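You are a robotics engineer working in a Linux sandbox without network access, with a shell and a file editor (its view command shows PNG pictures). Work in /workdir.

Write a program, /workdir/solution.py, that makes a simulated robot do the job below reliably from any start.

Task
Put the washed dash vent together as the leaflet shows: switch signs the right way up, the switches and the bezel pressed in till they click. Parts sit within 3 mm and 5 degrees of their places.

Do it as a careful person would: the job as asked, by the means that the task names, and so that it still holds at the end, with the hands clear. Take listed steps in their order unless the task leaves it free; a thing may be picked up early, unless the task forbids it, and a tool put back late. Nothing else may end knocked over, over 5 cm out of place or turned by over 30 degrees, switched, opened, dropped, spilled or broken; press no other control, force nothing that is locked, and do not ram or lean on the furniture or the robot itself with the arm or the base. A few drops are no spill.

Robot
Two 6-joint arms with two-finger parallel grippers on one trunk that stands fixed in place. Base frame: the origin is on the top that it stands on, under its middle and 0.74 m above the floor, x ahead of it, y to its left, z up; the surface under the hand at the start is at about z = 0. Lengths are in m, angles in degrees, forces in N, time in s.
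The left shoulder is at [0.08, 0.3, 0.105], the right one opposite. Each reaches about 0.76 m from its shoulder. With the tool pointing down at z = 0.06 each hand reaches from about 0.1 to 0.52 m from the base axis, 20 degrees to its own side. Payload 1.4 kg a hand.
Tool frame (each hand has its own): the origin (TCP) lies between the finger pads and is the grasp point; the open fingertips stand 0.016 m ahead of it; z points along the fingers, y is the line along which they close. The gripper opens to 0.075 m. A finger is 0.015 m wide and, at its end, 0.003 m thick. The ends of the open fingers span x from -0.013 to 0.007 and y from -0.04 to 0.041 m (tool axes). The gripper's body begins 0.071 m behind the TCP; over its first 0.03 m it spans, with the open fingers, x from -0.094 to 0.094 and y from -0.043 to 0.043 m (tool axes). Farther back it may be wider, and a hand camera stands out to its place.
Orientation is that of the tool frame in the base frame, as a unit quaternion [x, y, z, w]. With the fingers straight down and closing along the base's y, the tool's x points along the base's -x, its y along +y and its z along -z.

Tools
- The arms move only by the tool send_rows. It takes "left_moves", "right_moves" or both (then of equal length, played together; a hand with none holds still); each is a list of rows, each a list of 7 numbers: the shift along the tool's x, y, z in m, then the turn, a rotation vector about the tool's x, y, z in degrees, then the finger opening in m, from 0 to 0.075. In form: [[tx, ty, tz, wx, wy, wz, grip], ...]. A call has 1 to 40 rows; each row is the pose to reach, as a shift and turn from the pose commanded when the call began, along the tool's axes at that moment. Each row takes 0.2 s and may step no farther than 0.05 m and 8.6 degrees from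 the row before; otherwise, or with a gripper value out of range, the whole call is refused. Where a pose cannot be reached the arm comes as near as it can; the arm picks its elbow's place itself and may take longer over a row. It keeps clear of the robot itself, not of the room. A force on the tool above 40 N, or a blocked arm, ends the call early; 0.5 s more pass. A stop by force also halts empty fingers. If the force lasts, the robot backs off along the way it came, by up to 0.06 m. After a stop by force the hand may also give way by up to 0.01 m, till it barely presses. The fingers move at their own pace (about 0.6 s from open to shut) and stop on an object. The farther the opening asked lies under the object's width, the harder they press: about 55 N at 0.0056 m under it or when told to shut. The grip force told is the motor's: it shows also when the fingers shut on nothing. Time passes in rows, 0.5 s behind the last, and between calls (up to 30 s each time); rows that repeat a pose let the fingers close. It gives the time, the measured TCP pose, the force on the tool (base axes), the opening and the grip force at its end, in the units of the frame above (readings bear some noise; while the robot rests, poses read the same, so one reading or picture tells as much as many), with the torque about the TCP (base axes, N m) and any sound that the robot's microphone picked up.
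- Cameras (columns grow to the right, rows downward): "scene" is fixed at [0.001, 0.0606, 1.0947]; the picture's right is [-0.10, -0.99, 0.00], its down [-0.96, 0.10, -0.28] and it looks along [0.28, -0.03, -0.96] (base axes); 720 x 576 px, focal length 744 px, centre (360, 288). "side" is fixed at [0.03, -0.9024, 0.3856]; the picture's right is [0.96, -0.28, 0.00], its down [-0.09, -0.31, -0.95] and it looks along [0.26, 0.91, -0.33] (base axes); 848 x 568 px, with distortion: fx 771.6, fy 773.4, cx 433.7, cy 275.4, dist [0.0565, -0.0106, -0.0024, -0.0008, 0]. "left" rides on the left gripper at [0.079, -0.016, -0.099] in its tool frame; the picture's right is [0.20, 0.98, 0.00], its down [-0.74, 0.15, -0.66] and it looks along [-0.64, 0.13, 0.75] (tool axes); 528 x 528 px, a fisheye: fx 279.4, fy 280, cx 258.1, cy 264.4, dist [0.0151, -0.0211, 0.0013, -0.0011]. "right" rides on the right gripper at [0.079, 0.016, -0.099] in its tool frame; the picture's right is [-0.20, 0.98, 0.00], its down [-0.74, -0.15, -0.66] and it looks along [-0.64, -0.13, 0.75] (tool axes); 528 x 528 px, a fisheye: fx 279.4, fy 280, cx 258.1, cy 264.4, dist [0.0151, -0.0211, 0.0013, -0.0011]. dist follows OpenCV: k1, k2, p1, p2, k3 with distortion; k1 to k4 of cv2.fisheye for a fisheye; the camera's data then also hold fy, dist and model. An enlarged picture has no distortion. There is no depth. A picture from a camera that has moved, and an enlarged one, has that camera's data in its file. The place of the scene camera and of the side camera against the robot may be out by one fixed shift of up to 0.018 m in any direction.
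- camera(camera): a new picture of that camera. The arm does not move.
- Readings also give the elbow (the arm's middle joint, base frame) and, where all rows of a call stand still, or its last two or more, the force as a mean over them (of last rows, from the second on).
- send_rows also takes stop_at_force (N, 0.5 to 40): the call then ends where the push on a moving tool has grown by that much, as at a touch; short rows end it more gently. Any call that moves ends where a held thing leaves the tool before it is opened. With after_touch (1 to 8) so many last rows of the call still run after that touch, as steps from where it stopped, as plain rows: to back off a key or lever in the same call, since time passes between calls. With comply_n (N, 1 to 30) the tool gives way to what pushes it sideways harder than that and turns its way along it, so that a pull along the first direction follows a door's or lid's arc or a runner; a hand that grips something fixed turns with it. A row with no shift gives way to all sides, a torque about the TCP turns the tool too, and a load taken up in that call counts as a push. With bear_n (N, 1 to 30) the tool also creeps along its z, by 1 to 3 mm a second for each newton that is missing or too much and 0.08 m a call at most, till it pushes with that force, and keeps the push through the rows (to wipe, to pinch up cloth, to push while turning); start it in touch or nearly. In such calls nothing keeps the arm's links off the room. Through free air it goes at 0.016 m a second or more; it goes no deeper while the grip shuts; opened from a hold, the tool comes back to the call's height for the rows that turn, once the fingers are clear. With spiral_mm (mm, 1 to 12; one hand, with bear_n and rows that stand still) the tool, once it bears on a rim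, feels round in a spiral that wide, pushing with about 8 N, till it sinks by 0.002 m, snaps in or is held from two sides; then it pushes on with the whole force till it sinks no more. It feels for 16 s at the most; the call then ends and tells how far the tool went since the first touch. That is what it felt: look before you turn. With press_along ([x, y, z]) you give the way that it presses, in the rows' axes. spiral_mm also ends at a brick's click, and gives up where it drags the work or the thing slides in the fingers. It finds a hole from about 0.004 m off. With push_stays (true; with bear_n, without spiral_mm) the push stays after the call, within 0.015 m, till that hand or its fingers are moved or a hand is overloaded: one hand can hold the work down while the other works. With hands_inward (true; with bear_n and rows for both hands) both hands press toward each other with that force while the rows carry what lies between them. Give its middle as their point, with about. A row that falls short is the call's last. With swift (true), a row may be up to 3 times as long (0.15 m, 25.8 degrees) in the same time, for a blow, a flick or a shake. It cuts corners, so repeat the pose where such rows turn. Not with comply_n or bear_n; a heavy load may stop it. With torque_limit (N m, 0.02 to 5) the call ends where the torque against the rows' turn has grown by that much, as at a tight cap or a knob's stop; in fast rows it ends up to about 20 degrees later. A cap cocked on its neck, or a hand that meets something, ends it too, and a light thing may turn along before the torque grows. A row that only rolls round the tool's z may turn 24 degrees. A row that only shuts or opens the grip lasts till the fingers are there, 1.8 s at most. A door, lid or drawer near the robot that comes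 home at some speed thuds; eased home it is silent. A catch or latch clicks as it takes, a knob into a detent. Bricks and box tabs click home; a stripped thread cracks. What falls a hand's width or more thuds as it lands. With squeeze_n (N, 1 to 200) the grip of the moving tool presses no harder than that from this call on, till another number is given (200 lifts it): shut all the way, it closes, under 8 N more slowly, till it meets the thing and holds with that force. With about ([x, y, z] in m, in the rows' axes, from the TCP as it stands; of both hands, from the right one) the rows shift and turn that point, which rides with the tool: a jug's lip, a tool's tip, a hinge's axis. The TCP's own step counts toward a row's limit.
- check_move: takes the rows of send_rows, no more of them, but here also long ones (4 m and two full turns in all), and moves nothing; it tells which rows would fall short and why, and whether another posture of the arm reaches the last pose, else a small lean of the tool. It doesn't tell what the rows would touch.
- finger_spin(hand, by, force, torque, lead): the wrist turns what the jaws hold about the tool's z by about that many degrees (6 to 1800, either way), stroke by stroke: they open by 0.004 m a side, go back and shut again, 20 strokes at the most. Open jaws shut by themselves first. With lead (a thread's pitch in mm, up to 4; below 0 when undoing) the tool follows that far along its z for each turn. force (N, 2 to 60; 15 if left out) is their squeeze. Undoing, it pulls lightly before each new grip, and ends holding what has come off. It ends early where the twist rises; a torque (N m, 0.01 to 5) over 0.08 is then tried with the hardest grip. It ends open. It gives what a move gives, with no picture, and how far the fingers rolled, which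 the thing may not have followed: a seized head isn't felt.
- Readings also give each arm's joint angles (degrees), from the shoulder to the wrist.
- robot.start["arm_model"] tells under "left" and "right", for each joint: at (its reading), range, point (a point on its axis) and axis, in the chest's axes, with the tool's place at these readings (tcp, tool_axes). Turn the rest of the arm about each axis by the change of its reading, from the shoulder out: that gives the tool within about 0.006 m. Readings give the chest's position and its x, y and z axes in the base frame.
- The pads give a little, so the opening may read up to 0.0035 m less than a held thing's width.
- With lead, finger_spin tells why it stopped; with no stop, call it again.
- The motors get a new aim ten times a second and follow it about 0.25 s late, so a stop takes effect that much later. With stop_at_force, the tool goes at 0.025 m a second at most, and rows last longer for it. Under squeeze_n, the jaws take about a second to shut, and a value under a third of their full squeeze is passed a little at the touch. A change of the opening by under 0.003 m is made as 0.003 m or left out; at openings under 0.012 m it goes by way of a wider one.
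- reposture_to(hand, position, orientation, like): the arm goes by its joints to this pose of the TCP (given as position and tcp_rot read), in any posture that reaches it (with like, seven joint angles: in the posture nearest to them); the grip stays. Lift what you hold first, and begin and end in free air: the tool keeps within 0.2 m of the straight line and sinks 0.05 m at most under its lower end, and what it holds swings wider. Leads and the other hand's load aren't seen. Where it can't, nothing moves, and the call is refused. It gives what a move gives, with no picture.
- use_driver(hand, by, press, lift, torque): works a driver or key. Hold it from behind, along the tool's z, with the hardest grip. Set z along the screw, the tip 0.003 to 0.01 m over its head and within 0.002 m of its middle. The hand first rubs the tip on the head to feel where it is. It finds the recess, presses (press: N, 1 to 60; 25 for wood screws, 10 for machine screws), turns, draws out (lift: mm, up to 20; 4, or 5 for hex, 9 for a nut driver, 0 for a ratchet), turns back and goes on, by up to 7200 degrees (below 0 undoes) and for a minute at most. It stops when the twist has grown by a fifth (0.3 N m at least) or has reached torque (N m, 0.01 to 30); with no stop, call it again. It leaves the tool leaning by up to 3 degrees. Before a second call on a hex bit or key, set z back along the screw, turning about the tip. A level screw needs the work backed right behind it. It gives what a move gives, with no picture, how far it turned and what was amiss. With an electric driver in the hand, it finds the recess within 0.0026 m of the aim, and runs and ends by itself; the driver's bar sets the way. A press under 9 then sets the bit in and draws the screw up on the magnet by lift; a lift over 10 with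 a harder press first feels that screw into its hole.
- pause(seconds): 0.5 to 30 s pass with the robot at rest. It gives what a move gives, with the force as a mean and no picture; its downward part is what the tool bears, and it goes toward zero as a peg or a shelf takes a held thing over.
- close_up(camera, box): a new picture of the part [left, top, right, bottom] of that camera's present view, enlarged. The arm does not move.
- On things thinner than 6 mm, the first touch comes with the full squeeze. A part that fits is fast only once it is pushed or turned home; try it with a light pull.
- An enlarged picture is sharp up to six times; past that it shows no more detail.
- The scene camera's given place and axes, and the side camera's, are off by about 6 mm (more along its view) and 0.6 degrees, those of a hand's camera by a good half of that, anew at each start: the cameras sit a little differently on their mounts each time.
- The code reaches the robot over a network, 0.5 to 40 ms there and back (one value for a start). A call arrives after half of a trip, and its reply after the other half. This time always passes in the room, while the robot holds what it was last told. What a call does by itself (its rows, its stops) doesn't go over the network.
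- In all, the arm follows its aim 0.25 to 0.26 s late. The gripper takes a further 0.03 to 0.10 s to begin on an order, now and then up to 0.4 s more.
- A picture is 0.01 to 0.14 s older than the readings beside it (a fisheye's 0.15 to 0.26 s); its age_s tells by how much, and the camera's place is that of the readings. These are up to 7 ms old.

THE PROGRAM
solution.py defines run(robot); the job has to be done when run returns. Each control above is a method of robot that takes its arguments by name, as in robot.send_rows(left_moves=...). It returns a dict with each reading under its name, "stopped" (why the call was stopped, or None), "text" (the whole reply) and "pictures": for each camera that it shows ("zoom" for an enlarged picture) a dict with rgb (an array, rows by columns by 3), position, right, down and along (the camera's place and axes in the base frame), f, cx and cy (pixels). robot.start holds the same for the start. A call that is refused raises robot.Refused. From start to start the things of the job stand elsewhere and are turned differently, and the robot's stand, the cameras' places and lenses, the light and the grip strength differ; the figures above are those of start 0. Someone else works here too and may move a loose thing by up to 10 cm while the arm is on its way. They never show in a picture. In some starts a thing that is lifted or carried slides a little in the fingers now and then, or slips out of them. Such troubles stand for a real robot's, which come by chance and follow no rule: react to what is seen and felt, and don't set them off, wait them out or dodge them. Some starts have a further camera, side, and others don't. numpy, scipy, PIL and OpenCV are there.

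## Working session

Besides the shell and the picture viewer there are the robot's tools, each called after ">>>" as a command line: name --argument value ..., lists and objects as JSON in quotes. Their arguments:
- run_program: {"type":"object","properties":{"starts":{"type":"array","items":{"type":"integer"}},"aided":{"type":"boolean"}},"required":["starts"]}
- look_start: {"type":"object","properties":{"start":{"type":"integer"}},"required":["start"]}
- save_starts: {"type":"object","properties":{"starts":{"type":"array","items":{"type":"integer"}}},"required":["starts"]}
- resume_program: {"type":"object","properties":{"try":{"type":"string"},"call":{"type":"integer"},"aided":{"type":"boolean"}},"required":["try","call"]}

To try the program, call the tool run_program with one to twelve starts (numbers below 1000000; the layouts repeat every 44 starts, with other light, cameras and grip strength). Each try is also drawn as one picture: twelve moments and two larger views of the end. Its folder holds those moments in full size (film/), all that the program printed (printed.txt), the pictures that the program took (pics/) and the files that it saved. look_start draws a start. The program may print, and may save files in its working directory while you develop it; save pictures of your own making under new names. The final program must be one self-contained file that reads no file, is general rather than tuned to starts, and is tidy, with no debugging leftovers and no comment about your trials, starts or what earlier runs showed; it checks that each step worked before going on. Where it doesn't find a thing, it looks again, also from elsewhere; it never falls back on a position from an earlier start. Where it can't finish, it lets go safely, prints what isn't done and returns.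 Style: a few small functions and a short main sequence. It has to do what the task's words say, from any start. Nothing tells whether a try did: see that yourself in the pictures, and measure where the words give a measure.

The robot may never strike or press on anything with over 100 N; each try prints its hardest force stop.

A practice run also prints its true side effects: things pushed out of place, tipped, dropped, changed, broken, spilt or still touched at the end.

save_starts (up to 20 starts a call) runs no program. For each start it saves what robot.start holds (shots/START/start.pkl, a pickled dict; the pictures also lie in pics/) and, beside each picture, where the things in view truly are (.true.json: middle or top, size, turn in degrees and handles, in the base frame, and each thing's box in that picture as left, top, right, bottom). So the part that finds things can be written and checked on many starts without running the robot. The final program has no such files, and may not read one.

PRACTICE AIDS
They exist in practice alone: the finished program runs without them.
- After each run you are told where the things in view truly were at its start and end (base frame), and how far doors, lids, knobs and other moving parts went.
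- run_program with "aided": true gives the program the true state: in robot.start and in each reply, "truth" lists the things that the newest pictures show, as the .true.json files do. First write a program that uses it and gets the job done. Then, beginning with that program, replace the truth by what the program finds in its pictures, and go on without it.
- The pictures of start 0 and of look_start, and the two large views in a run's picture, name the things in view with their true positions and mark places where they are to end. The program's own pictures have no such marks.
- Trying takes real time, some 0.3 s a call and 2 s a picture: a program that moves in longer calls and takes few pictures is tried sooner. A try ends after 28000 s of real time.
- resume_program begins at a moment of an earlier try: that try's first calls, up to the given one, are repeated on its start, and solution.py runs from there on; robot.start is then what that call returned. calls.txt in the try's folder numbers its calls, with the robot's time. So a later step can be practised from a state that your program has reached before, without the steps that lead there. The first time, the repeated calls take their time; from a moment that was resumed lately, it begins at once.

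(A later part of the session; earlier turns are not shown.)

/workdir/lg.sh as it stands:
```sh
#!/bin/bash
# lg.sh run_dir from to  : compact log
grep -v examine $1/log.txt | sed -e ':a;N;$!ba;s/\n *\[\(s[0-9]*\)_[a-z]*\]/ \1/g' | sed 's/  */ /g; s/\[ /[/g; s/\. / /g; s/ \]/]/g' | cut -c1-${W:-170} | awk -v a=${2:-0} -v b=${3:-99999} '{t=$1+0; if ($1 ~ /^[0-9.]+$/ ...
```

>>> run_program --starts '[61,105,67,68,69,70,71,72,73,74,76,77]' --aided true

```text
start 61: the program ran to its end; ended at 1304 s after 5922 calls; force stops 0; side effects: none; picture: runs/049_start61/film.png
truly, at the start (base frame, m): short vane middle [0.24, -0.395, 0.016], turned -90.0 degrees; short vane middle [0.272, -0.395, 0.016], turned -90.0 degrees; short vane middle [0.304, -0.395, 0.016], turned -90.0 degrees; short vane middle [0.336, -0.395, 0.016], turned -90.0 degrees; long vane middle [0.25, 0.155, 0.017], turned -90.0 degrees; long vane middle [0.282, 0.155, 0.017], turned -90.0 degrees; long vane middle [0.346, 0.155, 0.017], turned -90.0 degrees; long vane middle [0.41, 0.155, 0.017], turned -90.0 degrees; slider vane middle [0.105, 0.024, 0.004], turned -100.0 degrees; slider vane middle [0.502, 0.125, 0.004], turned 75.0 degrees; vent thumbwheel middle [0.086, -0.122, 0.015], turned 11.0 degrees; vent thumbwheel middle [0.18, -0.217, 0.015], turned -157.0 degrees; hazard switch middle [0.521, -0.402, 0.014], turned 38.0 degrees; demister switch middle [0.589, -0.433, 0.014], turned 94.0 degrees; lock switch middle [0.569, -0.333, 0.014], turned 21.0 degrees; vent bezel middle [0.43, -0.135, 0.009], turned -85.0 degrees
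truly, at the end (base frame, m): short vane middle [0.27, -0.072, 0.031], turned 0.0 degrees; short vane middle [0.27, -0.034, 0.031], turned 0.0 degrees; short vane middle [0.271, -0.168, 0.031], turned 0.0 degrees; short vane middle [0.269, -0.206, 0.031], turned 0.0 degrees; long vane middle [0.247, -0.187, 0.06], turned -90.0 degrees; long vane middle [0.293, -0.187, 0.06], turned -90.0 degrees; long vane middle [0.247, -0.053, 0.06], turned -90.0 degrees; long vane middle [0.293, -0.053, 0.06], turned -90.0 degrees; slider vane middle [0.27, -0.053, 0.063], turned 90.0 degrees; slider vane middle [0.27, -0.187, 0.063], turned 90.0 degrees; vent thumbwheel middle [0.27, 0.01, 0.062], turned -90.0 degrees; vent thumbwheel middle [0.27, -0.251, 0.062], turned 89.0 degrees; hazard switch middle [0.297, -0.12, 0.066], turned -90.0 degrees; demister switch middle [0.27, -0.12, 0.066], turned -90.0 degrees; lock switch middle [0.243, -0.12, 0.066], turned -90.0 degrees; vent bezel middle [0.27, -0.12, 0.066], turned -90.0 degrees
setback: the right hand doesn't get to the demister switch
the vent is put together

start 105: the program ran to its end; ended at 1342 s after 5873 calls; force stops 0; side effects: none; picture: runs/049_start105/film.png
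truly, at the start (base frame, m): short vane middle [0.24, -0.395, 0.016], turned -90.0 degrees; short vane middle [0.272, -0.395, 0.016], turned -90.0 degrees; short vane middle [0.304, -0.395, 0.016], turned -90.0 degrees; short vane middle [0.336, -0.395, 0.016], turned -90.0 degrees; long vane middle [0.25, 0.155, 0.017], turned -90.0 degrees; long vane middle [0.282, 0.155, 0.017], turned -90.0 degrees; long vane middle [0.346, 0.155, 0.017], turned -90.0 degrees; long vane middle [0.41, 0.155, 0.017], turned -90.0 degrees; slider vane middle [0.105, 0.024, 0.004], turned -100.0 degrees; slider vane middle [0.502, 0.125, 0.004], turned 75.0 degrees; vent thumbwheel middle [0.086, -0.122, 0.015], turned 11.0 degrees; vent thumbwheel middle [0.18, -0.217, 0.015], turned -157.0 degrees; hazard switch middle [0.521, -0.402, 0.014], turned 38.0 degrees; demister switch middle [0.589, -0.433, 0.014], turned 94.0 degrees; lock switch middle [0.569, -0.333, 0.014], turned 21.0 degrees; vent bezel middle [0.43, -0.135, 0.009], turned -85.0 degrees
truly, at the end (base frame, m): short vane middle [0.27, -0.072, 0.031], turned 0.0 degrees; short vane middle [0.269, -0.034, 0.031], turned 0.0 degrees; short vane middle [0.27, -0.168, 0.031], turned 0.0 degrees; short vane middle [0.27, -0.206, 0.031], turned 0.0 degrees; long vane middle [0.293, -0.186, 0.06], turned -90.0 degrees; long vane middle [0.293, -0.054, 0.06], turned -90.0 degrees; long vane middle [0.247, -0.187, 0.06], turned -90.0 degrees; long vane middle [0.247, -0.054, 0.06], turned -90.0 degrees; slider vane middle [0.27, -0.187, 0.063], turned 90.0 degrees; slider vane middle [0.27, -0.053, 0.063], turned 90.0 degrees; vent thumbwheel middle [0.27, 0.011, 0.062], turned -90.0 degrees; vent thumbwheel middle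 [0.27, -0.251, 0.062], turned 90.0 degrees; hazard switch middle [0.297, -0.12, 0.066], turned -90.0 degrees; demister switch middle [0.27, -0.12, 0.066], turned -90.0 degrees; lock switch middle [0.243, -0.12, 0.066], turned -90.0 degrees; vent bezel middle [0.27, -0.12, 0.066], turned -90.0 degrees
the vent is put together

start 67: the program ran to its end; ended at 1329 s after 6550 calls; force stops 0; side effects: none; picture: runs/049_start67/film.png
truly, at the start (base frame, m): short vane middle [0.24, -0.345, 0.016], turned -90.0 degrees; short vane middle [0.272, -0.345, 0.016], turned -90.0 degrees; short vane middle [0.304, -0.345, 0.016], turned -90.0 degrees; short vane middle [0.336, -0.345, 0.016], turned -90.0 degrees; long vane middle [0.25, 0.205, 0.017], turned -90.0 degrees; long vane middle [0.282, 0.205, 0.017], turned -90.0 degrees; long vane middle [0.346, 0.205, 0.017], turned -90.0 degrees; long vane middle [0.41, 0.205, 0.017], turned -90.0 degrees; slider vane middle [0.509, 0.13, 0.004], turned -95.0 degrees; slider vane middle [0.253, 0.289, 0.004], turned 165.0 degrees; vent thumbwheel middle [0.126, -0.248, 0.015], turned 85.0 degrees; vent thumbwheel middle [0.135, -0.196, 0.015], turned 109.0 degrees; hazard switch middle [0.55, -0.362, 0.014], turned 121.0 degrees; demister switch middle [0.64, -0.381, 0.014], turned 103.0 degrees; lock switch middle [0.477, -0.288, 0.014], turned -21.0 degrees; vent bezel middle [0.427, -0.097, 0.009], turned -93.0 degrees
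truly, at the end (base frame, m): short vane middle [0.27, 0.016, 0.031], turned 0.0 degrees; short vane middle [0.27, -0.022, 0.031], turned 0.0 degrees; short vane middle [0.27, -0.156, 0.031], turned 0.0 degrees; short vane middle [0.27, -0.118, 0.031], turned 0.0 degrees; long vane middle [0.293, -0.138, 0.06], turned -90.0 degrees; long vane middle [0.247, -0.004, 0.06], turned -90.0 degrees; long vane middle [0.247, -0.137, 0.06], turned -90.0 degrees; long vane middle [0.293, -0.003, 0.06], turned -90.0 degrees; slider vane middle [0.27, -0.004, 0.063], turned 90.0 degrees; slider vane middle [0.27, -0.137, 0.063], turned 90.0 degrees; vent thumbwheel middle [0.27, -0.201, 0.062], turned -91.0 degrees; vent thumbwheel middle [0.27, 0.061, 0.062], turned 90.0 degrees; hazard switch middle [0.297, -0.07, 0.066], turned -90.0 degrees; demister switch middle [0.27, -0.07, 0.066], turned -90.0 degrees; lock switch middle [0.477, -0.288, 0.014], turned -21.0 degrees; vent bezel middle [0.427, -0.097, 0.009], turned -93.0 degrees
setback: no grip gets the lock switch to its place
setback: no grip gets the lock switch to its place
setback: no grip gets the lock switch to its place
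setback: no grip gets the lock switch to its place
setback: no grip gets the lock switch to its place
setback: no grip gets the lock switch to its place
setback: no grip gets the lock switch to its place
setback: no grip gets the lock switch to its place
setback: no grip gets the lock switch to its place
setback: no grip gets the lock switch to its place
setback: no grip gets the lock switch to its place
setback: no grip gets the lock switch to its place
setback: no grip gets the lock switch to its place
setback: no grip gets the lock switch to its place
setback: no grip gets the lock switch to its place
setback: no grip gets the lock switch to its place
not done: bezel, lock switch

start 68: the program ran to its end; ended at 1188 s after 6614 calls; force stops 0; side effects: none; picture: runs/049_start68/film.png
truly, at the start (base frame, m): short vane middle [0.24, -0.245, 0.016], turned -90.0 degrees; short vane middle [0.272, -0.245, 0.016], turned -90.0 degrees; short vane middle [0.304, -0.245, 0.016], turned -90.0 degrees; short vane middle [0.336, -0.245, 0.016], turned -90.0 degrees; long vane middle [0.25, 0.305, 0.017], turned -90.0 degrees; long vane middle [0.282, 0.305, 0.017], turned -90.0 degrees; long vane middle [0.346, 0.305, 0.017], turned -90.0 degrees; long vane middle [0.41, 0.305, 0.017], turned -90.0 degrees; slider vane middle [0.106, 0.066, 0.004], turned 97.0 degrees; slider vane middle [0.482, 0.231, 0.004], turned 35.0 degrees; vent thumbwheel middle [0.331, -0.378, 0.015], turned -101.0 degrees; vent thumbwheel middle [0.16, -0.046, 0.015], turned -77.0 degrees; hazard switch middle [0.486, -0.191, 0.014], turned -137.0 degrees; demister switch middle [0.594, -0.346, 0.014], turned -93.0 degrees; lock switch middle [0.435,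 -0.193, 0.016], turned -90.0 degrees; vent bezel middle [0.432, 0.009, 0.009], turned -98.0 degrees
truly, at the end (base frame, m): short vane middle [0.269, 0.078, 0.031], turned 180.0 degrees; short vane middle [0.27, -0.056, 0.031], turned 180.0 degrees; short vane middle [0.27, -0.018, 0.031], turned -180.0 degrees; short vane middle [0.27, 0.116, 0.031], turned 180.0 degrees; long vane middle [0.293, 0.096, 0.06], turned 90.0 degrees; long vane middle [0.247, 0.096, 0.06], turned 90.0 degrees; long vane middle [0.293, -0.037, 0.06], turned 90.0 degrees; long vane middle [0.247, -0.036, 0.06], turned 90.0 degrees; slider vane middle [0.27, -0.036, 0.063], turned 90.0 degrees; slider vane middle [0.27, 0.096, 0.063], turned 90.0 degrees; vent thumbwheel middle [0.27, 0.161, 0.062], turned -90.0 degrees; vent thumbwheel middle [0.27, -0.101, 0.062], turned -90.0 degrees; hazard switch middle [0.297, 0.03, 0.066], turned -90.0 degrees; demister switch middle [0.27, 0.03, 0.066], turned -90.0 degrees; lock switch middle [0.243, 0.03, 0.066], turned -90.0 degrees; vent bezel middle [0.27, 0.03, 0.066], turned -90.0 degrees
the vent is put together

start 69: the program ran to its end; ended at 1084 s after 5380 calls; force stops 0; side effects: none; picture: runs/049_start69/film.png
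truly, at the start (base frame, m): short vane middle [0.24, -0.445, 0.016], turned -90.0 degrees; short vane middle [0.272, -0.445, 0.016], turned -90.0 degrees; short vane middle [0.304, -0.445, 0.016], turned -90.0 degrees; short vane middle [0.336, -0.445, 0.016], turned -90.0 degrees; long vane middle [0.25, 0.105, 0.017], turned -90.0 degrees; long vane middle [0.282, 0.105, 0.017], turned -90.0 degrees; long vane middle [0.346, 0.105, 0.017], turned -90.0 degrees; long vane middle [0.41, 0.105, 0.017], turned -90.0 degrees; slider vane middle [0.131, 0.02, 0.016], turned 117.0 degrees; slider vane middle [0.353, 0.245, 0.004], turned -123.0 degrees; vent thumbwheel middle [0.12, -0.454, 0.015], turned 83.0 degrees; vent thumbwheel middle [0.543, -0.42, 0.015], turned 22.0 degrees; hazard switch middle [0.492, -0.312, 0.014], turned -168.0 degrees; demister switch middle [0.445, -0.584, 0.014], turned 57.0 degrees; lock switch middle [0.545, -0.341, 0.014], turned -163.0 degrees; vent bezel middle [0.415, -0.128, 0.009], turned -92.0 degrees
truly, at the end (base frame, m): short vane middle [0.27, -0.084, 0.031], turned 0.0 degrees; short vane middle [0.27, -0.122, 0.031], turned 0.0 degrees; short vane middle [0.27, -0.218, 0.031], turned 0.0 degrees; short vane middle [0.27, -0.256, 0.031], turned 0.0 degrees; long vane middle [0.247, -0.237, 0.06], turned -90.0 degrees; long vane middle [0.293, -0.237, 0.06], turned -90.0 degrees; long vane middle [0.293, -0.103, 0.06], turned -90.0 degrees; long vane middle [0.247, -0.104, 0.06], turned -90.0 degrees; slider vane middle [0.27, -0.238, 0.063], turned 90.0 degrees; slider vane middle [0.27, -0.103, 0.063], turned 90.0 degrees; vent thumbwheel middle [0.27, -0.301, 0.062], turned 90.0 degrees; vent thumbwheel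 middle [0.27, -0.04, 0.062], turned 90.0 degrees; hazard switch middle [0.297, -0.17, 0.066], turned -90.0 degrees; demister switch middle [0.27, -0.17, 0.066], turned -90.0 degrees; lock switch middle [0.243, -0.17, 0.066], turned -90.0 degrees; vent bezel middle [0.27, -0.17, 0.066], turned -90.0 degrees
setback: the right hand doesn't get to the demister switch
the vent is put together

start 70: the program ran to its end; ended at 1131 s after 4042 calls; force stops 1, the hardest at 41 N; side effects: none; picture: runs/049_start70/film.png
truly, at the start (base frame, m): short vane middle [0.24, -0.245, 0.016], turned -90.0 degrees; short vane middle [0.272, -0.245, 0.016], turned -90.0 degrees; short vane middle [0.304, -0.245, 0.016], turned -90.0 degrees; short vane middle [0.336, -0.245, 0.016], turned -90.0 degrees; long vane middle [0.25, 0.305, 0.017], turned -90.0 degrees; long vane middle [0.282, 0.305, 0.017], turned -90.0 degrees; long vane middle [0.346, 0.305, 0.017], turned -90.0 degrees; long vane middle [0.41, 0.305, 0.017], turned -90.0 degrees; slider vane middle [0.046, 0.148, 0.004], turned 50.0 degrees; slider vane middle [0.489, 0.302, 0.004], turned -86.0 degrees; vent thumbwheel middle [0.449, -0.344, 0.015], turned -115.0 degrees; vent thumbwheel middle [0.088, -0.118, 0.015], turned -177.0 degrees; hazard switch middle [0.597, -0.154, 0.014], turned -2.0 degrees; demister switch middle [0.394, -0.372, 0.014], turned 92.0 degrees; lock switch middle [0.435, -0.193, 0.016], turned -90.0 degrees; vent bezel middle [0.434, 0.044, 0.009], turned -81.0 degrees
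truly, at the end (base frame, m): short vane middle [0.27, 0.116, 0.031], turned -180.0 degrees; short vane middle [0.271, 0.078, 0.031], turned 180.0 degrees; short vane middle [0.269, -0.056, 0.031], turned 180.0 degrees; short vane middle [0.27, -0.018, 0.031], turned 0.0 degrees; long vane middle [0.25, 0.305, 0.017], turned -90.0 degrees; long vane middle [0.282, 0.305, 0.017], turned -90.0 degrees; long vane middle [0.346, 0.305, 0.017], turned -90.0 degrees; long vane middle [0.41, 0.305, 0.017], turned -90.0 degrees; slider vane middle [0.033, 0.16, 0.004], turned 37.0 degrees; slider vane middle [0.27, 0.097, 0.063], turned 90.0 degrees; vent thumbwheel middle [0.449, -0.344, 0.015], turned -115.0 degrees; vent thumbwheel middle [0.088, -0.118, 0.015], turned -177.0 degrees; hazard switch middle [0.597, -0.154, 0.014], turned -2.0 degrees; demister switch middle [0.394, -0.372, 0.014], turned 92.0 degrees; lock switch middle [0.435, -0.193, 0.016], turned -90.0 degrees; vent bezel middle [0.434, 0.044, 0.009], turned -81.0 degrees
setback: the left hand doesn't get to the slider vane
setback: the right hand doesn't get to the slider vane
setback: the left hand doesn't get to the slider vane
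setback: the left hand doesn't get to the slider vane
setback: the left hand doesn't get to the slider vane
setback: the left hand doesn't get to the slider vane
setback: the left hand doesn't get to the slider vane
setback: the left hand doesn't get to the slider vane
setback: the left hand doesn't get to the slider vane
setback: the left hand doesn't get to the slider vane
setback: the left hand doesn't get to the slider vane
setback: the left hand missed the slider vane
setback: the right arm was stopped (stopped in row 3 (right hand): the held thing left the tool; the commanded pose is now the measured one)
setback: the right hand has no room at the slider vane
setback: the left hand doesn't get to the slider vane
setback: the left arm was stopped (stopped in row 4 (left hand): the force on the tool passed its limit at 41 N (the readings are from after the stop) (hand on the robot's body); the commanded pose is now the measured one)
setback: the left hand doesn't get to the slider vane
not done: bezel, slider vane, hazard switch, demister switch, lock switch, long vane, thumbwheel

start 71: the program ran to its end; ended at 1233 s after 6270 calls; force stops 0; side effects: none; picture: runs/049_start71/film.png
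truly, at the start (base frame, m): short vane middle [0.24, -0.245, 0.016], turned -90.0 degrees; short vane middle [0.272, -0.245, 0.016], turned -90.0 degrees; short vane middle [0.304, -0.245, 0.016], turned -90.0 degrees; short vane middle [0.336, -0.245, 0.016], turned -90.0 degrees; long vane middle [0.25, 0.305, 0.017], turned -90.0 degrees; long vane middle [0.282, 0.305, 0.017], turned -90.0 degrees; long vane middle [0.346, 0.305, 0.017], turned -90.0 degrees; long vane middle [0.41, 0.305, 0.017], turned -90.0 degrees; slider vane middle [0.257, 0.429, 0.004], turned 16.0 degrees; slider vane middle [0.129, 0.155, 0.004], turned 117.0 degrees; vent thumbwheel middle [0.442, -0.342, 0.015], turned -13.0 degrees; vent thumbwheel middle [0.142, -0.039, 0.015], turned -166.0 degrees; hazard switch middle [0.435, -0.245, 0.016], turned -90.0 degrees; demister switch middle [0.53, -0.315, 0.014], turned -35.0 degrees; lock switch middle [0.484, -0.143, 0.014], turned 25.0 degrees; vent bezel middle [0.416, 0.05, 0.009], turned -102.0 degrees
truly, at the end (base frame, m): short vane middle [0.27, 0.078, 0.031], turned -180.0 degrees; short vane middle [0.269, -0.056, 0.031], turned -180.0 degrees; short vane middle [0.27, -0.018, 0.031], turned 180.0 degrees; short vane middle [0.27, 0.116, 0.031], turned -180.0 degrees; long vane middle [0.247, -0.038, 0.06], turned -90.0 degrees; long vane middle [0.293, -0.037, 0.06], turned -90.0 degrees; long vane middle [0.247, 0.097, 0.06], turned -90.0 degrees; long vane middle [0.293, 0.098, 0.06], turned 90.0 degrees; slider vane middle [0.27, -0.037, 0.063], turned 90.0 degrees; slider vane middle [0.27, 0.096, 0.063], turned 90.0 degrees; vent thumbwheel middle [0.27, -0.101, 0.062], turned 90.0 degrees; vent thumbwheel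 middle [0.27, 0.162, 0.062], turned -90.0 degrees; hazard switch middle [0.297, 0.03, 0.066], turned -90.0 degrees; demister switch middle [0.27, 0.03, 0.066], turned -90.0 degrees; lock switch middle [0.243, 0.03, 0.066], turned -90.0 degrees; vent bezel middle [0.27, 0.03, 0.066], turned -90.0 degrees
the vent is put together

start 72: the program ran to its end; ended at 1451 s after 7307 calls; force stops 0; side effects: none; picture: runs/049_start72/film.png
truly, at the start (base frame, m): short vane middle [0.24, -0.245, 0.016], turned -90.0 degrees; short vane middle [0.272, -0.245, 0.016], turned -90.0 degrees; short vane middle [0.304, -0.245, 0.016], turned -90.0 degrees; short vane middle [0.336, -0.245, 0.016], turned -90.0 degrees; long vane middle [0.25, 0.305, 0.017], turned -90.0 degrees; long vane middle [0.282, 0.305, 0.017], turned -90.0 degrees; long vane middle [0.346, 0.305, 0.017], turned -90.0 degrees; long vane middle [0.41, 0.305, 0.017], turned -90.0 degrees; slider vane middle [0.123, 0.062, 0.004], turned 91.0 degrees; slider vane middle [0.112, 0.171, 0.004], turned 33.0 degrees; vent thumbwheel middle [0.136, -0.021, 0.015], turned 75.0 degrees; vent thumbwheel middle [0.205, -0.316, 0.015], turned -43.0 degrees; hazard switch middle [0.608, -0.255, 0.014], turned -147.0 degrees; demister switch middle [0.583, -0.324, 0.014], turned -126.0 degrees; lock switch middle [0.543, -0.268, 0.014], turned 36.0 degrees; vent bezel middle [0.408, 0.052, 0.009], turned -93.0 degrees
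truly, at the end (base frame, m): short vane middle [0.27, -0.056, 0.031], turned -180.0 degrees; short vane middle [0.271, -0.018, 0.031], turned -180.0 degrees; short vane middle [0.269, 0.078, 0.031], turned -180.0 degrees; short vane middle [0.27, 0.116, 0.031], turned 180.0 degrees; long vane middle [0.293, 0.096, 0.06], turned -90.0 degrees; long vane middle [0.247, 0.096, 0.06], turned 90.0 degrees; long vane middle [0.247, -0.038, 0.06], turned -90.0 degrees; long vane middle [0.293, -0.038, 0.06], turned -90.0 degrees; slider vane middle [0.27, 0.096, 0.063], turned 90.0 degrees; slider vane middle [0.27, -0.037, 0.063], turned 90.0 degrees; vent thumbwheel middle [0.27, -0.1, 0.062], turned 90.0 degrees; vent thumbwheel middle [0.27, 0.162, 0.062], turned -90.0 degrees; hazard switch middle [0.297, 0.03, 0.066], turned -90.0 degrees; demister switch middle [0.27, 0.03, 0.066], turned -90.0 degrees; lock switch middle [0.243, 0.03, 0.066], turned -90.0 degrees; vent bezel middle [0.27, 0.03, 0.066], turned -90.0 degrees
the vent is put together

start 73: the program ran to its end; ended at 1339 s after 6837 calls; force stops 0; side effects: none; picture: runs/049_start73/film.png
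truly, at the start (base frame, m): short vane middle [0.24, -0.245, 0.016], turned -90.0 degrees; short vane middle [0.272, -0.245, 0.016], turned -90.0 degrees; short vane middle [0.304, -0.245, 0.016], turned -90.0 degrees; short vane middle [0.336, -0.245, 0.016], turned -90.0 degrees; long vane middle [0.25, 0.305, 0.017], turned -90.0 degrees; long vane middle [0.282, 0.305, 0.017], turned -90.0 degrees; long vane middle [0.346, 0.305, 0.017], turned -90.0 degrees; long vane middle [0.41, 0.305, 0.017], turned -90.0 degrees; slider vane middle [0.144, -0.01, 0.004], turned -29.0 degrees; slider vane middle [0.037, 0.111, 0.004], turned 30.0 degrees; vent thumbwheel middle [0.427, -0.34, 0.015], turned 139.0 degrees; vent thumbwheel middle [0.207, -0.157, 0.015], turned 102.0 degrees; hazard switch middle [0.435, -0.245, 0.016], turned -90.0 degrees; demister switch middle [0.501, -0.252, 0.014], turned 121.0 degrees; lock switch middle [0.497, -0.147, 0.014], turned -148.0 degrees; vent bezel middle [0.434, 0.061, 0.009], turned -98.0 degrees
truly, at the end (base frame, m): short vane middle [0.27, -0.018, 0.031], turned -180.0 degrees; short vane middle [0.27, 0.116, 0.031], turned -180.0 degrees; short vane middle [0.27, 0.078, 0.031], turned 180.0 degrees; short vane middle [0.27, -0.056, 0.031], turned 0.0 degrees; long vane middle [0.293, -0.036, 0.06], turned -90.0 degrees; long vane middle [0.293, 0.096, 0.06], turned -90.0 degrees; long vane middle [0.247, 0.097, 0.06], turned -90.0 degrees; long vane middle [0.247, -0.037, 0.06], turned 90.0 degrees; slider vane middle [0.27, 0.097, 0.063], turned 90.0 degrees; slider vane middle [0.27, -0.037, 0.063], turned 90.0 degrees; vent thumbwheel middle [0.27, -0.101, 0.062], turned 90.0 degrees; vent thumbwheel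 middle [0.27, 0.161, 0.062], turned -89.0 degrees; hazard switch middle [0.297, 0.03, 0.066], turned -90.0 degrees; demister switch middle [0.27, 0.03, 0.066], turned -90.0 degrees; lock switch middle [0.243, 0.03, 0.066], turned -90.0 degrees; vent bezel middle [0.27, 0.03, 0.066], turned -90.0 degrees
the vent is put together

start 74: the program ran to its end; ended at 1978 s after 7546 calls; force stops 0; side effects: none; picture: runs/049_start74/film.png
truly, at the start (base frame, m): short vane middle [0.24, -0.245, 0.016], turned -90.0 degrees; short vane middle [0.272, -0.245, 0.016], turned -90.0 degrees; short vane middle [0.304, -0.245, 0.016], turned -90.0 degrees; short vane middle [0.336, -0.245, 0.016], turned -90.0 degrees; long vane middle [0.25, 0.305, 0.017], turned -90.0 degrees; long vane middle [0.282, 0.305, 0.017], turned -90.0 degrees; long vane middle [0.346, 0.305, 0.017], turned -90.0 degrees; long vane middle [0.41, 0.305, 0.017], turned -90.0 degrees; slider vane middle [0.207, 0.214, 0.007], turned 12.0 degrees; slider vane middle [0.206, 0.419, 0.004], turned -17.0 degrees; vent thumbwheel middle [0.19, -0.355, 0.015], turned -102.0 degrees; vent thumbwheel middle [0.139, -0.153, 0.015], turned 80.0 degrees; hazard switch middle [0.536, -0.207, 0.014], turned -117.0 degrees; demister switch middle [0.585, -0.192, 0.014], turned -118.0 degrees; lock switch middle [0.392, -0.132, 0.014], turned 77.0 degrees; vent bezel middle [0.411, 0.068, 0.009], turned -91.0 degrees
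truly, at the end (base frame, m): short vane middle [0.271, -0.056, 0.031], turned 180.0 degrees; short vane middle [0.27, 0.078, 0.031], turned -180.0 degrees; short vane middle [0.27, -0.018, 0.031], turned -180.0 degrees; short vane middle [0.269, 0.116, 0.031], turned 180.0 degrees; long vane middle [0.247, 0.097, 0.06], turned 90.0 degrees; long vane middle [0.293, -0.037, 0.06], turned 90.0 degrees; long vane middle [0.247, -0.038, 0.06], turned -90.0 degrees; long vane middle [0.293, 0.096, 0.06], turned 90.0 degrees; slider vane middle [0.27, -0.037, 0.063], turned 90.0 degrees; slider vane middle [0.27, 0.096, 0.063], turned 90.0 degrees; vent thumbwheel middle [0.27, 0.161, 0.062], turned -90.0 degrees; vent thumbwheel middle [0.27, -0.101, 0.062], turned 90.0 degrees; hazard switch middle [0.297, 0.03, 0.066], turned -90.0 degrees; demister switch middle [0.27, 0.03, 0.066], turned -90.0 degrees; lock switch middle [0.243, 0.03, 0.066], turned -90.0 degrees; vent bezel middle [0.38, 0.005, 0.013], turned -90.0 degrees
setback: the right arm fell short (stopped in row 13 (left hand): the held thing left the tool; the commanded pose is now the measured one)
setback: the right hand has no room at the slider vane
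setback: the lock switch is not where it was
setback: the bezel is not where it was
setback: the bezel is not where it was
setback: the bezel is not where it was
setback: the bezel is not where it was
setback: the bezel is not where it was
setback: the bezel is not where it was
setback: the bezel is not where it was
setback: the bezel is not where it was
setback: the bezel is not where it was
setback: the bezel is not where it was
setback: the bezel is not where it was
setback: the bezel is not where it was
setback: the bezel is not where it was
setback: the bezel is not where it was
setback: the left hand missed the bezel
setback: the right hand has no room at the bezel
not done: bezel

start 76: the program ran to its end; ended at 1413 s after 6165 calls; force stops 0; side effects: none; picture: runs/049_start76/film.png
truly, at the start (base frame, m): short vane middle [0.24, -0.145, 0.016], turned -90.0 degrees; short vane middle [0.272, -0.145, 0.016], turned -90.0 degrees; short vane middle [0.304, -0.145, 0.016], turned -90.0 degrees; short vane middle [0.336, -0.145, 0.016], turned -90.0 degrees; long vane middle [0.25, 0.405, 0.017], turned -90.0 degrees; long vane middle [0.282, 0.405, 0.017], turned -90.0 degrees; long vane middle [0.346, 0.405, 0.017], turned -90.0 degrees; long vane middle [0.41, 0.405, 0.017], turned -90.0 degrees; slider vane middle [0.092, 0.459, 0.004], turned -96.0 degrees; slider vane middle [0.478, 0.47, 0.004], turned -140.0 degrees; vent thumbwheel middle [0.186, 0.215, 0.015], turned 111.0 degrees; vent thumbwheel middle [0.534, -0.21, 0.015], turned 5.0 degrees; hazard switch middle [0.619, -0.19, 0.014], turned -75.0 degrees; demister switch middle [0.382, -0.309, 0.014], turned 103.0 degrees; lock switch middle [0.522,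 -0.12, 0.014], turned 135.0 degrees; vent bezel middle [0.43, 0.133, 0.009], turned -88.0 degrees
truly, at the end (base frame, m): short vane middle [0.27, 0.178, 0.031], turned 0.0 degrees; short vane middle [0.27, 0.216, 0.031], turned 0.0 degrees; short vane middle [0.27, 0.044, 0.031], turned -180.0 degrees; short vane middle [0.27, 0.082, 0.031], turned 180.0 degrees; long vane middle [0.293, 0.197, 0.06], turned 90.0 degrees; long vane middle [0.247, 0.196, 0.06], turned 90.0 degrees; long vane middle [0.247, 0.062, 0.06], turned 90.0 degrees; long vane middle [0.293, 0.063, 0.06], turned 90.0 degrees; slider vane middle [0.27, 0.063, 0.063], turned 90.0 degrees; slider vane middle [0.27, 0.197, 0.063], turned 90.0 degrees; vent thumbwheel middle [0.27, 0.0, 0.062], turned 90.0 degrees; vent thumbwheel middle [0.27, 0.262, 0.062], turned 90.0 degrees; hazard switch middle [0.297, 0.13, 0.066], turned -90.0 degrees; demister switch middle [0.27, 0.13, 0.066], turned -90.0 degrees; lock switch middle [0.243, 0.13, 0.066], turned -90.0 degrees; vent bezel middle [0.27, 0.13, 0.066], turned -90.0 degrees
setback: the left hand has no room at the short vane
setback: the left hand missed the short vane
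setback: the right hand missed the slider vane
setback: the right hand missed the slider vane
setback: the slider vane is not where it was
the vent is put together

start 77: the program ran to its end; ended at 1390 s after 7092 calls; force stops 0; side effects: none; picture: runs/049_start77/film.png
truly, at the start (base frame, m): short vane middle [0.24, -0.245, 0.016], turned -90.0 degrees; short vane middle [0.272, -0.245, 0.016], turned -90.0 degrees; short vane middle [0.304, -0.245, 0.016], turned -90.0 degrees; short vane middle [0.336, -0.245, 0.016], turned -90.0 degrees; long vane middle [0.25, 0.305, 0.017], turned -90.0 degrees; long vane middle [0.282, 0.305, 0.017], turned -90.0 degrees; long vane middle [0.346, 0.305, 0.017], turned -90.0 degrees; long vane middle [0.41, 0.305, 0.017], turned -90.0 degrees; slider vane middle [0.184, 0.026, 0.004], turned 69.0 degrees; slider vane middle [0.515, 0.299, 0.004], turned -143.0 degrees; vent thumbwheel middle [0.339, -0.386, 0.015], turned -26.0 degrees; vent thumbwheel middle [0.131, -0.214, 0.015], turned 40.0 degrees; hazard switch middle [0.435, -0.245, 0.016], turned -90.0 degrees; demister switch middle [0.582, -0.264, 0.014], turned 168.0 degrees; lock switch middle [0.511, -0.087, 0.014], turned 26.0 degrees; vent bezel middle [0.416, 0.05, 0.009], turned -88.0 degrees
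truly, at the end (base frame, m): short vane middle [0.269, 0.116, 0.031], turned -180.0 degrees; short vane middle [0.27, -0.056, 0.031], turned 180.0 degrees; short vane middle [0.27, -0.018, 0.031], turned 180.0 degrees; short vane middle [0.27, 0.078, 0.031], turned 180.0 degrees; long vane middle [0.293, 0.098, 0.06], turned -90.0 degrees; long vane middle [0.247, -0.037, 0.06], turned -90.0 degrees; long vane middle [0.247, 0.096, 0.06], turned -90.0 degrees; long vane middle [0.293, -0.038, 0.06], turned -90.0 degrees; slider vane middle [0.27, -0.037, 0.063], turned 90.0 degrees; slider vane middle [0.27, 0.098, 0.063], turned 90.0 degrees; vent thumbwheel middle [0.27, 0.161, 0.062], turned 90.0 degrees; vent thumbwheel middle [0.27, -0.101, 0.062], turned -90.0 degrees; hazard switch middle [0.297, 0.03, 0.066], turned -90.0 degrees; demister switch middle [0.27, 0.03, 0.066], turned -90.0 degrees; lock switch middle [0.243, 0.03, 0.066], turned -90.0 degrees; vent bezel middle [0.27, 0.03, 0.066], turned -90.0 degrees
setback: the slider vane is not where it was
setback: the left arm was stopped (stopped in row 3 (left hand): the held thing left the tool; the commanded pose is now the measured one)
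setback: the thumbwheel doesn't lie as it did
the vent is put together
```

```bash
cd /workdir; grep -n "done\|FAILED\|state" runs/049_start67/log.txt | tail -6; W=200 ./lg.sh runs/049_start67 0 100000 | grep -A40 "done demister" | cut -c1-220 | head -40
```

```text
782:1042.2 done hazard switch [27.  0.] real 1756
783:1042.2 state 5959
881:1172.9 done demister switch [0. 0.] real 1958
882:1172.9 state 6494
969:1323.4 FAILED lock switch [-27.   0.] real 2133
970:1323.4 state 6549
1172.9 done demister switch [0 0.] real 1958
1172.9 state 6494
1175.5 locate right 0.89 0.87 500 [-0.9 0.6 -0.8 -0 -0.2 -0.2]
1175.5 guises 0.39 | 0.39 0.26 0.39 0.26
1175.5 guises 0.42 | 0.42 0.33 0.40 0.33
1175.5 sight any 0.58 0.26 first 0.56 0.23
1175.5 sight lock switch 0.58 0.26 161 [-6.5 17.1 7.1 80.2 -77 -64.7] TRUE [207 -218 14.] err [-46.6 328.9 -9.6] tilt 0/77 yaw -21 s168
1175.5 plan lock switch cost inf first inf
1175.5 SETBACK Setback('no grip gets the lock switch to its place') [('install', 1892), ('advance', 1860), ('next_step', 1850), ('plan', 1142)]
1182.2 plan lock switch cost inf first inf
1182.2 SETBACK Setback('no grip gets the lock switch to its place') [('install', 1892), ('advance', 1860), ('next_step', 1850), ('plan', 1142)]
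1186.1 plan lock switch cost inf first inf
1186.1 SETBACK Setback('no grip gets the lock switch to its place') [('install', 1892), ('advance', 1860), ('next_step', 1850), ('plan', 1142)]
1189.8 plan lock switch cost inf first inf
1189.8 SETBACK Setback('no grip gets the lock switch to its place') [('install', 1892), ('advance', 1860), ('next_step', 1850), ('plan', 1142)]
1202.0 survey [('beze', 158, -27, 17, 0.92), ('lock', 168, 107, 0, 0.63)]
1220.1 locate left 0.88 0.86 500 [0.2 1.3 0.1 -0.2 -0 -0.1]
1220.1 guises 0.37 | 0.37 0.10 0.37 0.10
1220.1 guises 0.63 | 0.51 0.37 0.52 0.35
1220.1 sight any 0.77 0.48 first 0.47 0.27
1220.1 sight lock switch 0.77 0.48 59 [-7.8 -12.9 6.7 141.4 6.5 109] TRUE [207 -218 14.] err [-45.6 325.9 -10.7] tilt 0/74 yaw -21 s169
1220.1 plan lock switch cost inf first inf
1220.1 SETBACK Setback('no grip gets the lock switch to its place') [('install', 1892), ('advance', 1860), ('next_step', 1850), ('plan', 1142)]
1225.8 plan lock switch cost inf first inf
1225.8 SETBACK Setback('no grip gets the lock switch to its place') [('install', 1892), ('advance', 1860), ('next_step', 1850), ('plan', 1142)]
1229.6 plan lock switch cost inf first inf
1229.6 SETBACK Setback('no grip gets the lock switch to its place') [('install', 1892), ('advance', 1860), ('next_step', 1850), ('plan', 1142)]
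1233.3 plan lock switch cost inf first inf
1233.3 SETBACK Setback('no grip gets the lock switch to its place') [('install', 1892), ('advance', 1860), ('next_step', 1850), ('plan', 1142)]
1243.9 survey [('beze', 157, -27, 17, 0.92), ('lock', 166, 98, 17, 0.62)]
1261.8 locate left 0.95 0.94 452 [-0.6 0.5 -0.4 -0 -0.1 0]
1261.8 guises 0.29 | 0.28 0.30 0.28 0.29
1261.8 guises 0.46 | 0.46 0.43 0.46 0.43
1261.8 sight any 0.62 0.29 first 0.39 0.18
1261.8 sight lock switch 0.62 0.29 141 [-4.5 15.8 -8.7 113.6 110.8 -25] TRUE [207 -218 14.] err [-46 318.4 -10.1] tilt 0/71 yaw -21 s170
1261.8 plan lock switch cost inf first inf
1261.8 SETBACK Setback('no grip gets the lock switch to its place') [('install', 1892), ('advance', 1860), ('next_step', 1850), ('plan', 1142)]
1267.3 plan lock switch cost inf first inf
1267.3 SETBACK Setback('no grip gets the lock switch to its place') [('install', 1892), ('advance', 1860), ('next_step', 1850), ('plan', 1142)]
1271.0 plan lock switch cost inf first inf
```

```bash
cd /workdir && W=200 ./lg.sh runs/049_start74 0 100000 | grep -A75 "done demister" | cut -c1-200
```

```text
1212.4 done demister switch [0 0.] real 1955
1212.4 state 7020
1214.8 locate left 0.92 0.89 500 [0 -1.1 -0.2 0.1 0 0.1]
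1214.8 guises 0.26 | 0.26 0.23 0.26 0.24
1214.8 guises 0.29 | 0.29 0.23 0.29 0.23
1214.8 sight any 0.35 0.23 first 0.31 0.21
1214.8 sight lock switch 0.35 0.23 334 [4.9 -7 -12.2 -48.6 -66.5 -61.3] TRUE [179 -164 14.] err [-52.7 8.4 -1.1] tilt 0/75 yaw 81 s174
1214.8 SETBACK Setback('the lock switch is not where it was') [('persist', 1925), ('install', 1892), ('advance', 1857), ('sight', 1511)]
1226.8 survey [('beze', 105, -45, 17, 0.47), ('lock', 179, -164, 28, 0.79)]
1237.2 locate right 0.87 0.85 500 [-0 -0.9 0.1 0.1 -0.1 0.1]
1237.2 guises 0.69 | 0.69 0.24 0.53 0.19
1237.2 guises 0.66 | 0.68 0.37 0.52 0.38
1237.2 sight any 0.70 0.62 first 0.71 0.66
1237.2 sight lock switch 0.71 0.66 400 [0.1 0.6 -0.3 -0.6 -1.2 0.7] TRUE [179 -164 14.] err [0.1 0.1 0] tilt 0/0 yaw 81 s175
1237.2 plan lock switch cost 7.4 first 0.9
1237.2 pick lock switch right [179 -163.9 28] width 26.0 tool z [1.8 -0.3 -9.8] (0, 0)
1245.7 locate right 0.93 0.92 377 [0.1 0.1 -0.4 0 -0 -0]
1245.7 guises 0.80 | 0.80 0.39 0.63 0.39
1245.7 sight lock switch 0.81 0.78 382 [-0.2 -0.2 -0 0.2 -0 0.1] TRUE [179 -164 14.] err [-0.1 -0.1 0.1] tilt 0/0 yaw 81 s176
1247.7 reach [0.2 0.3 -1.6 -0.5 -0.2 0] lag [0.6 1.7 0.2 -0 1.5 0.5] short [-0.1 0.7 -0.8 1 0.5 0]
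1247.7 guises 0.84 | 0.84 0.19 0.66 0.19
1247.7 sight lock switch 0.88 0.80 386 [0.1 0.3 0.4 0.1 0.4 0] TRUE [179 -164 14.] err [0.1 0.1 0.5] tilt 0/0 yaw 81 s177
1249.6 reach [0.3 -1 -0.4 -0.4 0.1 0.1] lag [0.8 1.4 0.2 -0.3 1.8 0.5] short [0.4 0.4 -0.8 0.7 0.8 0.2]
1250.5 closed 25.0 of 26.0
1253.1 guises 0.78 | 0.78 0.19 0.59 0.12
1253.1 hold 0.81 0.74 255 [0.3 -0.2 -0.3 0.3 0.5 0.1] op 25.0 TRUE [179 -164 63.] err [-0.5 0.6 -0.5] tilt 0/0 yaw 81 s178
1253.1 plan lock switch cost 6.6 first 0.0
1253.1 put down lock switch [85 -405 28.]
1258.8 locate right 0.89 0.84 372 [-0.8 0.1 -0.2 -0 -0.1 -0.1]
1258.8 guises 0.78 | 0.78 0.12 0.58 0.12
1258.8 hold 0.82 0.74 246 [0 0 -0.1 -0.1 -0.1 -0] op 25.0 TRUE [87 -403 60.] err [-0.5 -0.3 0.9] tilt 0/0 yaw 170 s179
1260.5 reach [0.5 1.8 1.6 -0.1 -0.1 0.2] lag [-0.5 1.1 0.2 -0.3 0.1 -1] short [0.5 0.1 -0.9 0.7 0.3 0]
1261.5 reach [-0.7 0.3 0.2 -0 -0.1 -0] lag [0.4 0.3 -1 0.9 0.7 -0.1] short [-0.3 0 0 -0.1 0.3 -0.1]
1267.0 pick lock switch right [85 -405 28.] width 26.0 tool z [-0.6 -3.4 -9.4] (0, 0)
1275.7 locate right 0.92 0.89 186 [0.6 -0.1 -0.4 0 0.1 -0.1]
1275.7 guises 0.77 | 0.77 0.39 0.62 0.38
1275.7 sight lock switch 0.79 0.74 395 [-2.4 0.3 0.8 -0.1 -0.4 -0.1] TRUE [83 -405 14.] err [-0.4 0.2 0.8] tilt 0/0 yaw 170 s180
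1277.5 reach [-0.8 -1 1.4 0 0.3 0.2] lag [1.7 1.2 0.3 -0.1 1.7 1.3] short [0.7 0.2 -0.7 0.9 0.6 0.3]
1277.5 guises 0.63 | 0.63 0.28 0.61 0.29
1277.5 sight lock switch 0.66 0.60 388 [0.5 0.4 -0 0.1 -0.1 0] TRUE [83 -405 14.] err [0.1 0.6 0.8] tilt 0/0 yaw 170 s181
1279.2 reach [-1.2 -1.5 1.3 0.2 0.4 0.2] lag [1.9 1.2 0.4 -0.5 1.8 1.3] short [0.9 0.2 -0.6 0.5 0.8 0.4]
1280.1 reach [0.8 -1.8 0.3 0.3 -0.2 0.1] lag [0.8 0.6 -1.3 0.5 0.9 -0.1] short [-1.1 0.1 -0.3 -0.5 -0.9 -1.1]
1281.0 reach [0.2 -1 0.2 0.1 -0.1 -0] lag [-0.9 0.4 -1.2 -0.8 -1.1 -1] short [0.1 0.2 -0.2 0 -0.1 -0]
1281.9 closed 25.0 of 26.0
1284.6 hold wider 0.66 0.48 141 first 0.64 0.62
1284.6 guises 0.63 | 0.63 0.26 0.51 0.26
1284.6 hold 0.64 0.62 243 [-1.2 -0 0.5 -0.2 -0 -0] op 25.0 TRUE [82 -406 63.] err [-0.2 0.5 1.3] tilt 0/0 yaw 170 s182
1284.6 seat lock switch right [-27 0 96.] tool z [3.4 -0 -9.4]
1288.7 locate right 0.77 0.75 500 [0.3 -0.2 -0.4 0 0.1 -0.1]
1288.7 register 0.85 500 [-0 -0.1 0.1 -0 0 0]
1288.7 guises 0.73 | 0.72 0.27 0.52 0.26
1288.7 hold 0.75 0.71 239 [0.2 0 -0.3 -0.1 1 0.1] op 25.0 TRUE [-24 -1 111.] err [-0.6 0.6 0.9] tilt 1/0 yaw -91 s183
1288.7 aim off [2.5 -0.6 29.9 0.7 0.6 -1.1]
1290.3 reach [0.3 -0.5 -0.5 0.2 0.1 0] lag [0.7 -0.4 1.1 -1.6 0.9 -1] short [-0.3 -0 0.1 -0.6 -0.1 -0.1]
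1296.5 register 0.84 500 [1 0.5 0.1 -0.1 0.1 -0.1]
1296.5 guises 0.74 | 0.74 0.32 0.54 0.32
1296.5 hold 0.75 0.72 259 [0 -0 -0.1 0.1 -0 -0.1] op 25.0 TRUE [-27 0 89.] err [-1.3 -0.2 0.7] tilt 1/0 yaw -90 s184
1296.5 aim off [-1.2 -0.2 7.7 -0.3 0.2 0.3]
1298.6 register 0.84 464 [0.1 -0.2 0.1 0 0 0.1]
1298.6 guises 0.87 | 0.89 0.36 0.59 0.35
1298.6 hold 0.88 0.85 205 [-0 0 -0 0.3 -0.1 0.3] op 25.0 TRUE [-27 0 74.] err [-0.8 -0.1 0.7] tilt 1/0 yaw -90 s185
1298.6 aim off [-0.8 -0.1 -7.3 -0.3 -0 -0.4]
1300.2 register 0.86 380 [0 -0.4 0.3 0.1 -0 -0.1]
1300.2 guises 0.86 | 0.87 0.43 0.49 0.45
1300.2 hold 0.88 0.85 181 [-0.1 -0 0.1 -0 -0 0.1] op 25.0 TRUE [-27 0 67.] err [-1.1 0.1 1] tilt 0/0 yaw -90 s186
1300.2 aim off [-1.1 0.2 1 -0.1 0 -0]
1307.6 locate right 0.86 0.83 500 [-0.3 0.8 -0.4 -0.1 -0.1 -0.1]
1307.6 register 0.91 500 [-0 -0.3 0.2 0 0 -0]
1307.6 guises 0.73 | 0.73 0.38 0.58 0.38
1307.6 inspect lock switch seat 0.76 0.70 377 [0 0.1 0.1 -0.1 0.1 0.2] TRUE [-27 0 67.] err [0 0 0.] tilt 0/0 yaw -90 s187
1311.0 locate right 0.79 0.76 500 [0.7 -0.2 0 0.1 0.1 -0]
1313.0 reach [1.8 -0.7 0.5 0.1 0.2 0.3] lag [-0.9 0.5 0.3 -0.9 1 0] short [-0 0.2 -0.7 0.2 0 -1]
1313.0 register 0.83 500 [0.2 0.3 0.1 -0 0 -0]
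1314.2 reach [2.1 -0.7 1.1 0.1 0.3 0.2] lag [-0.2 0.7 0.1 -0.5 0.7 -1.4] short [-0.2 0.2 -0.9 0.5 0.5 -0.4]
1315.1 reach [1.1 0.6 -1.2 -0.2 0 -0.1] lag [-0.5 0.7 -0.9 0.8 0.8 -0.9] short [-0.3 0.2 0.1 -0.1 0.2 0.1]
1317.4 press [1.2 3 8.9] [-27.9 1.7 83.5]
```

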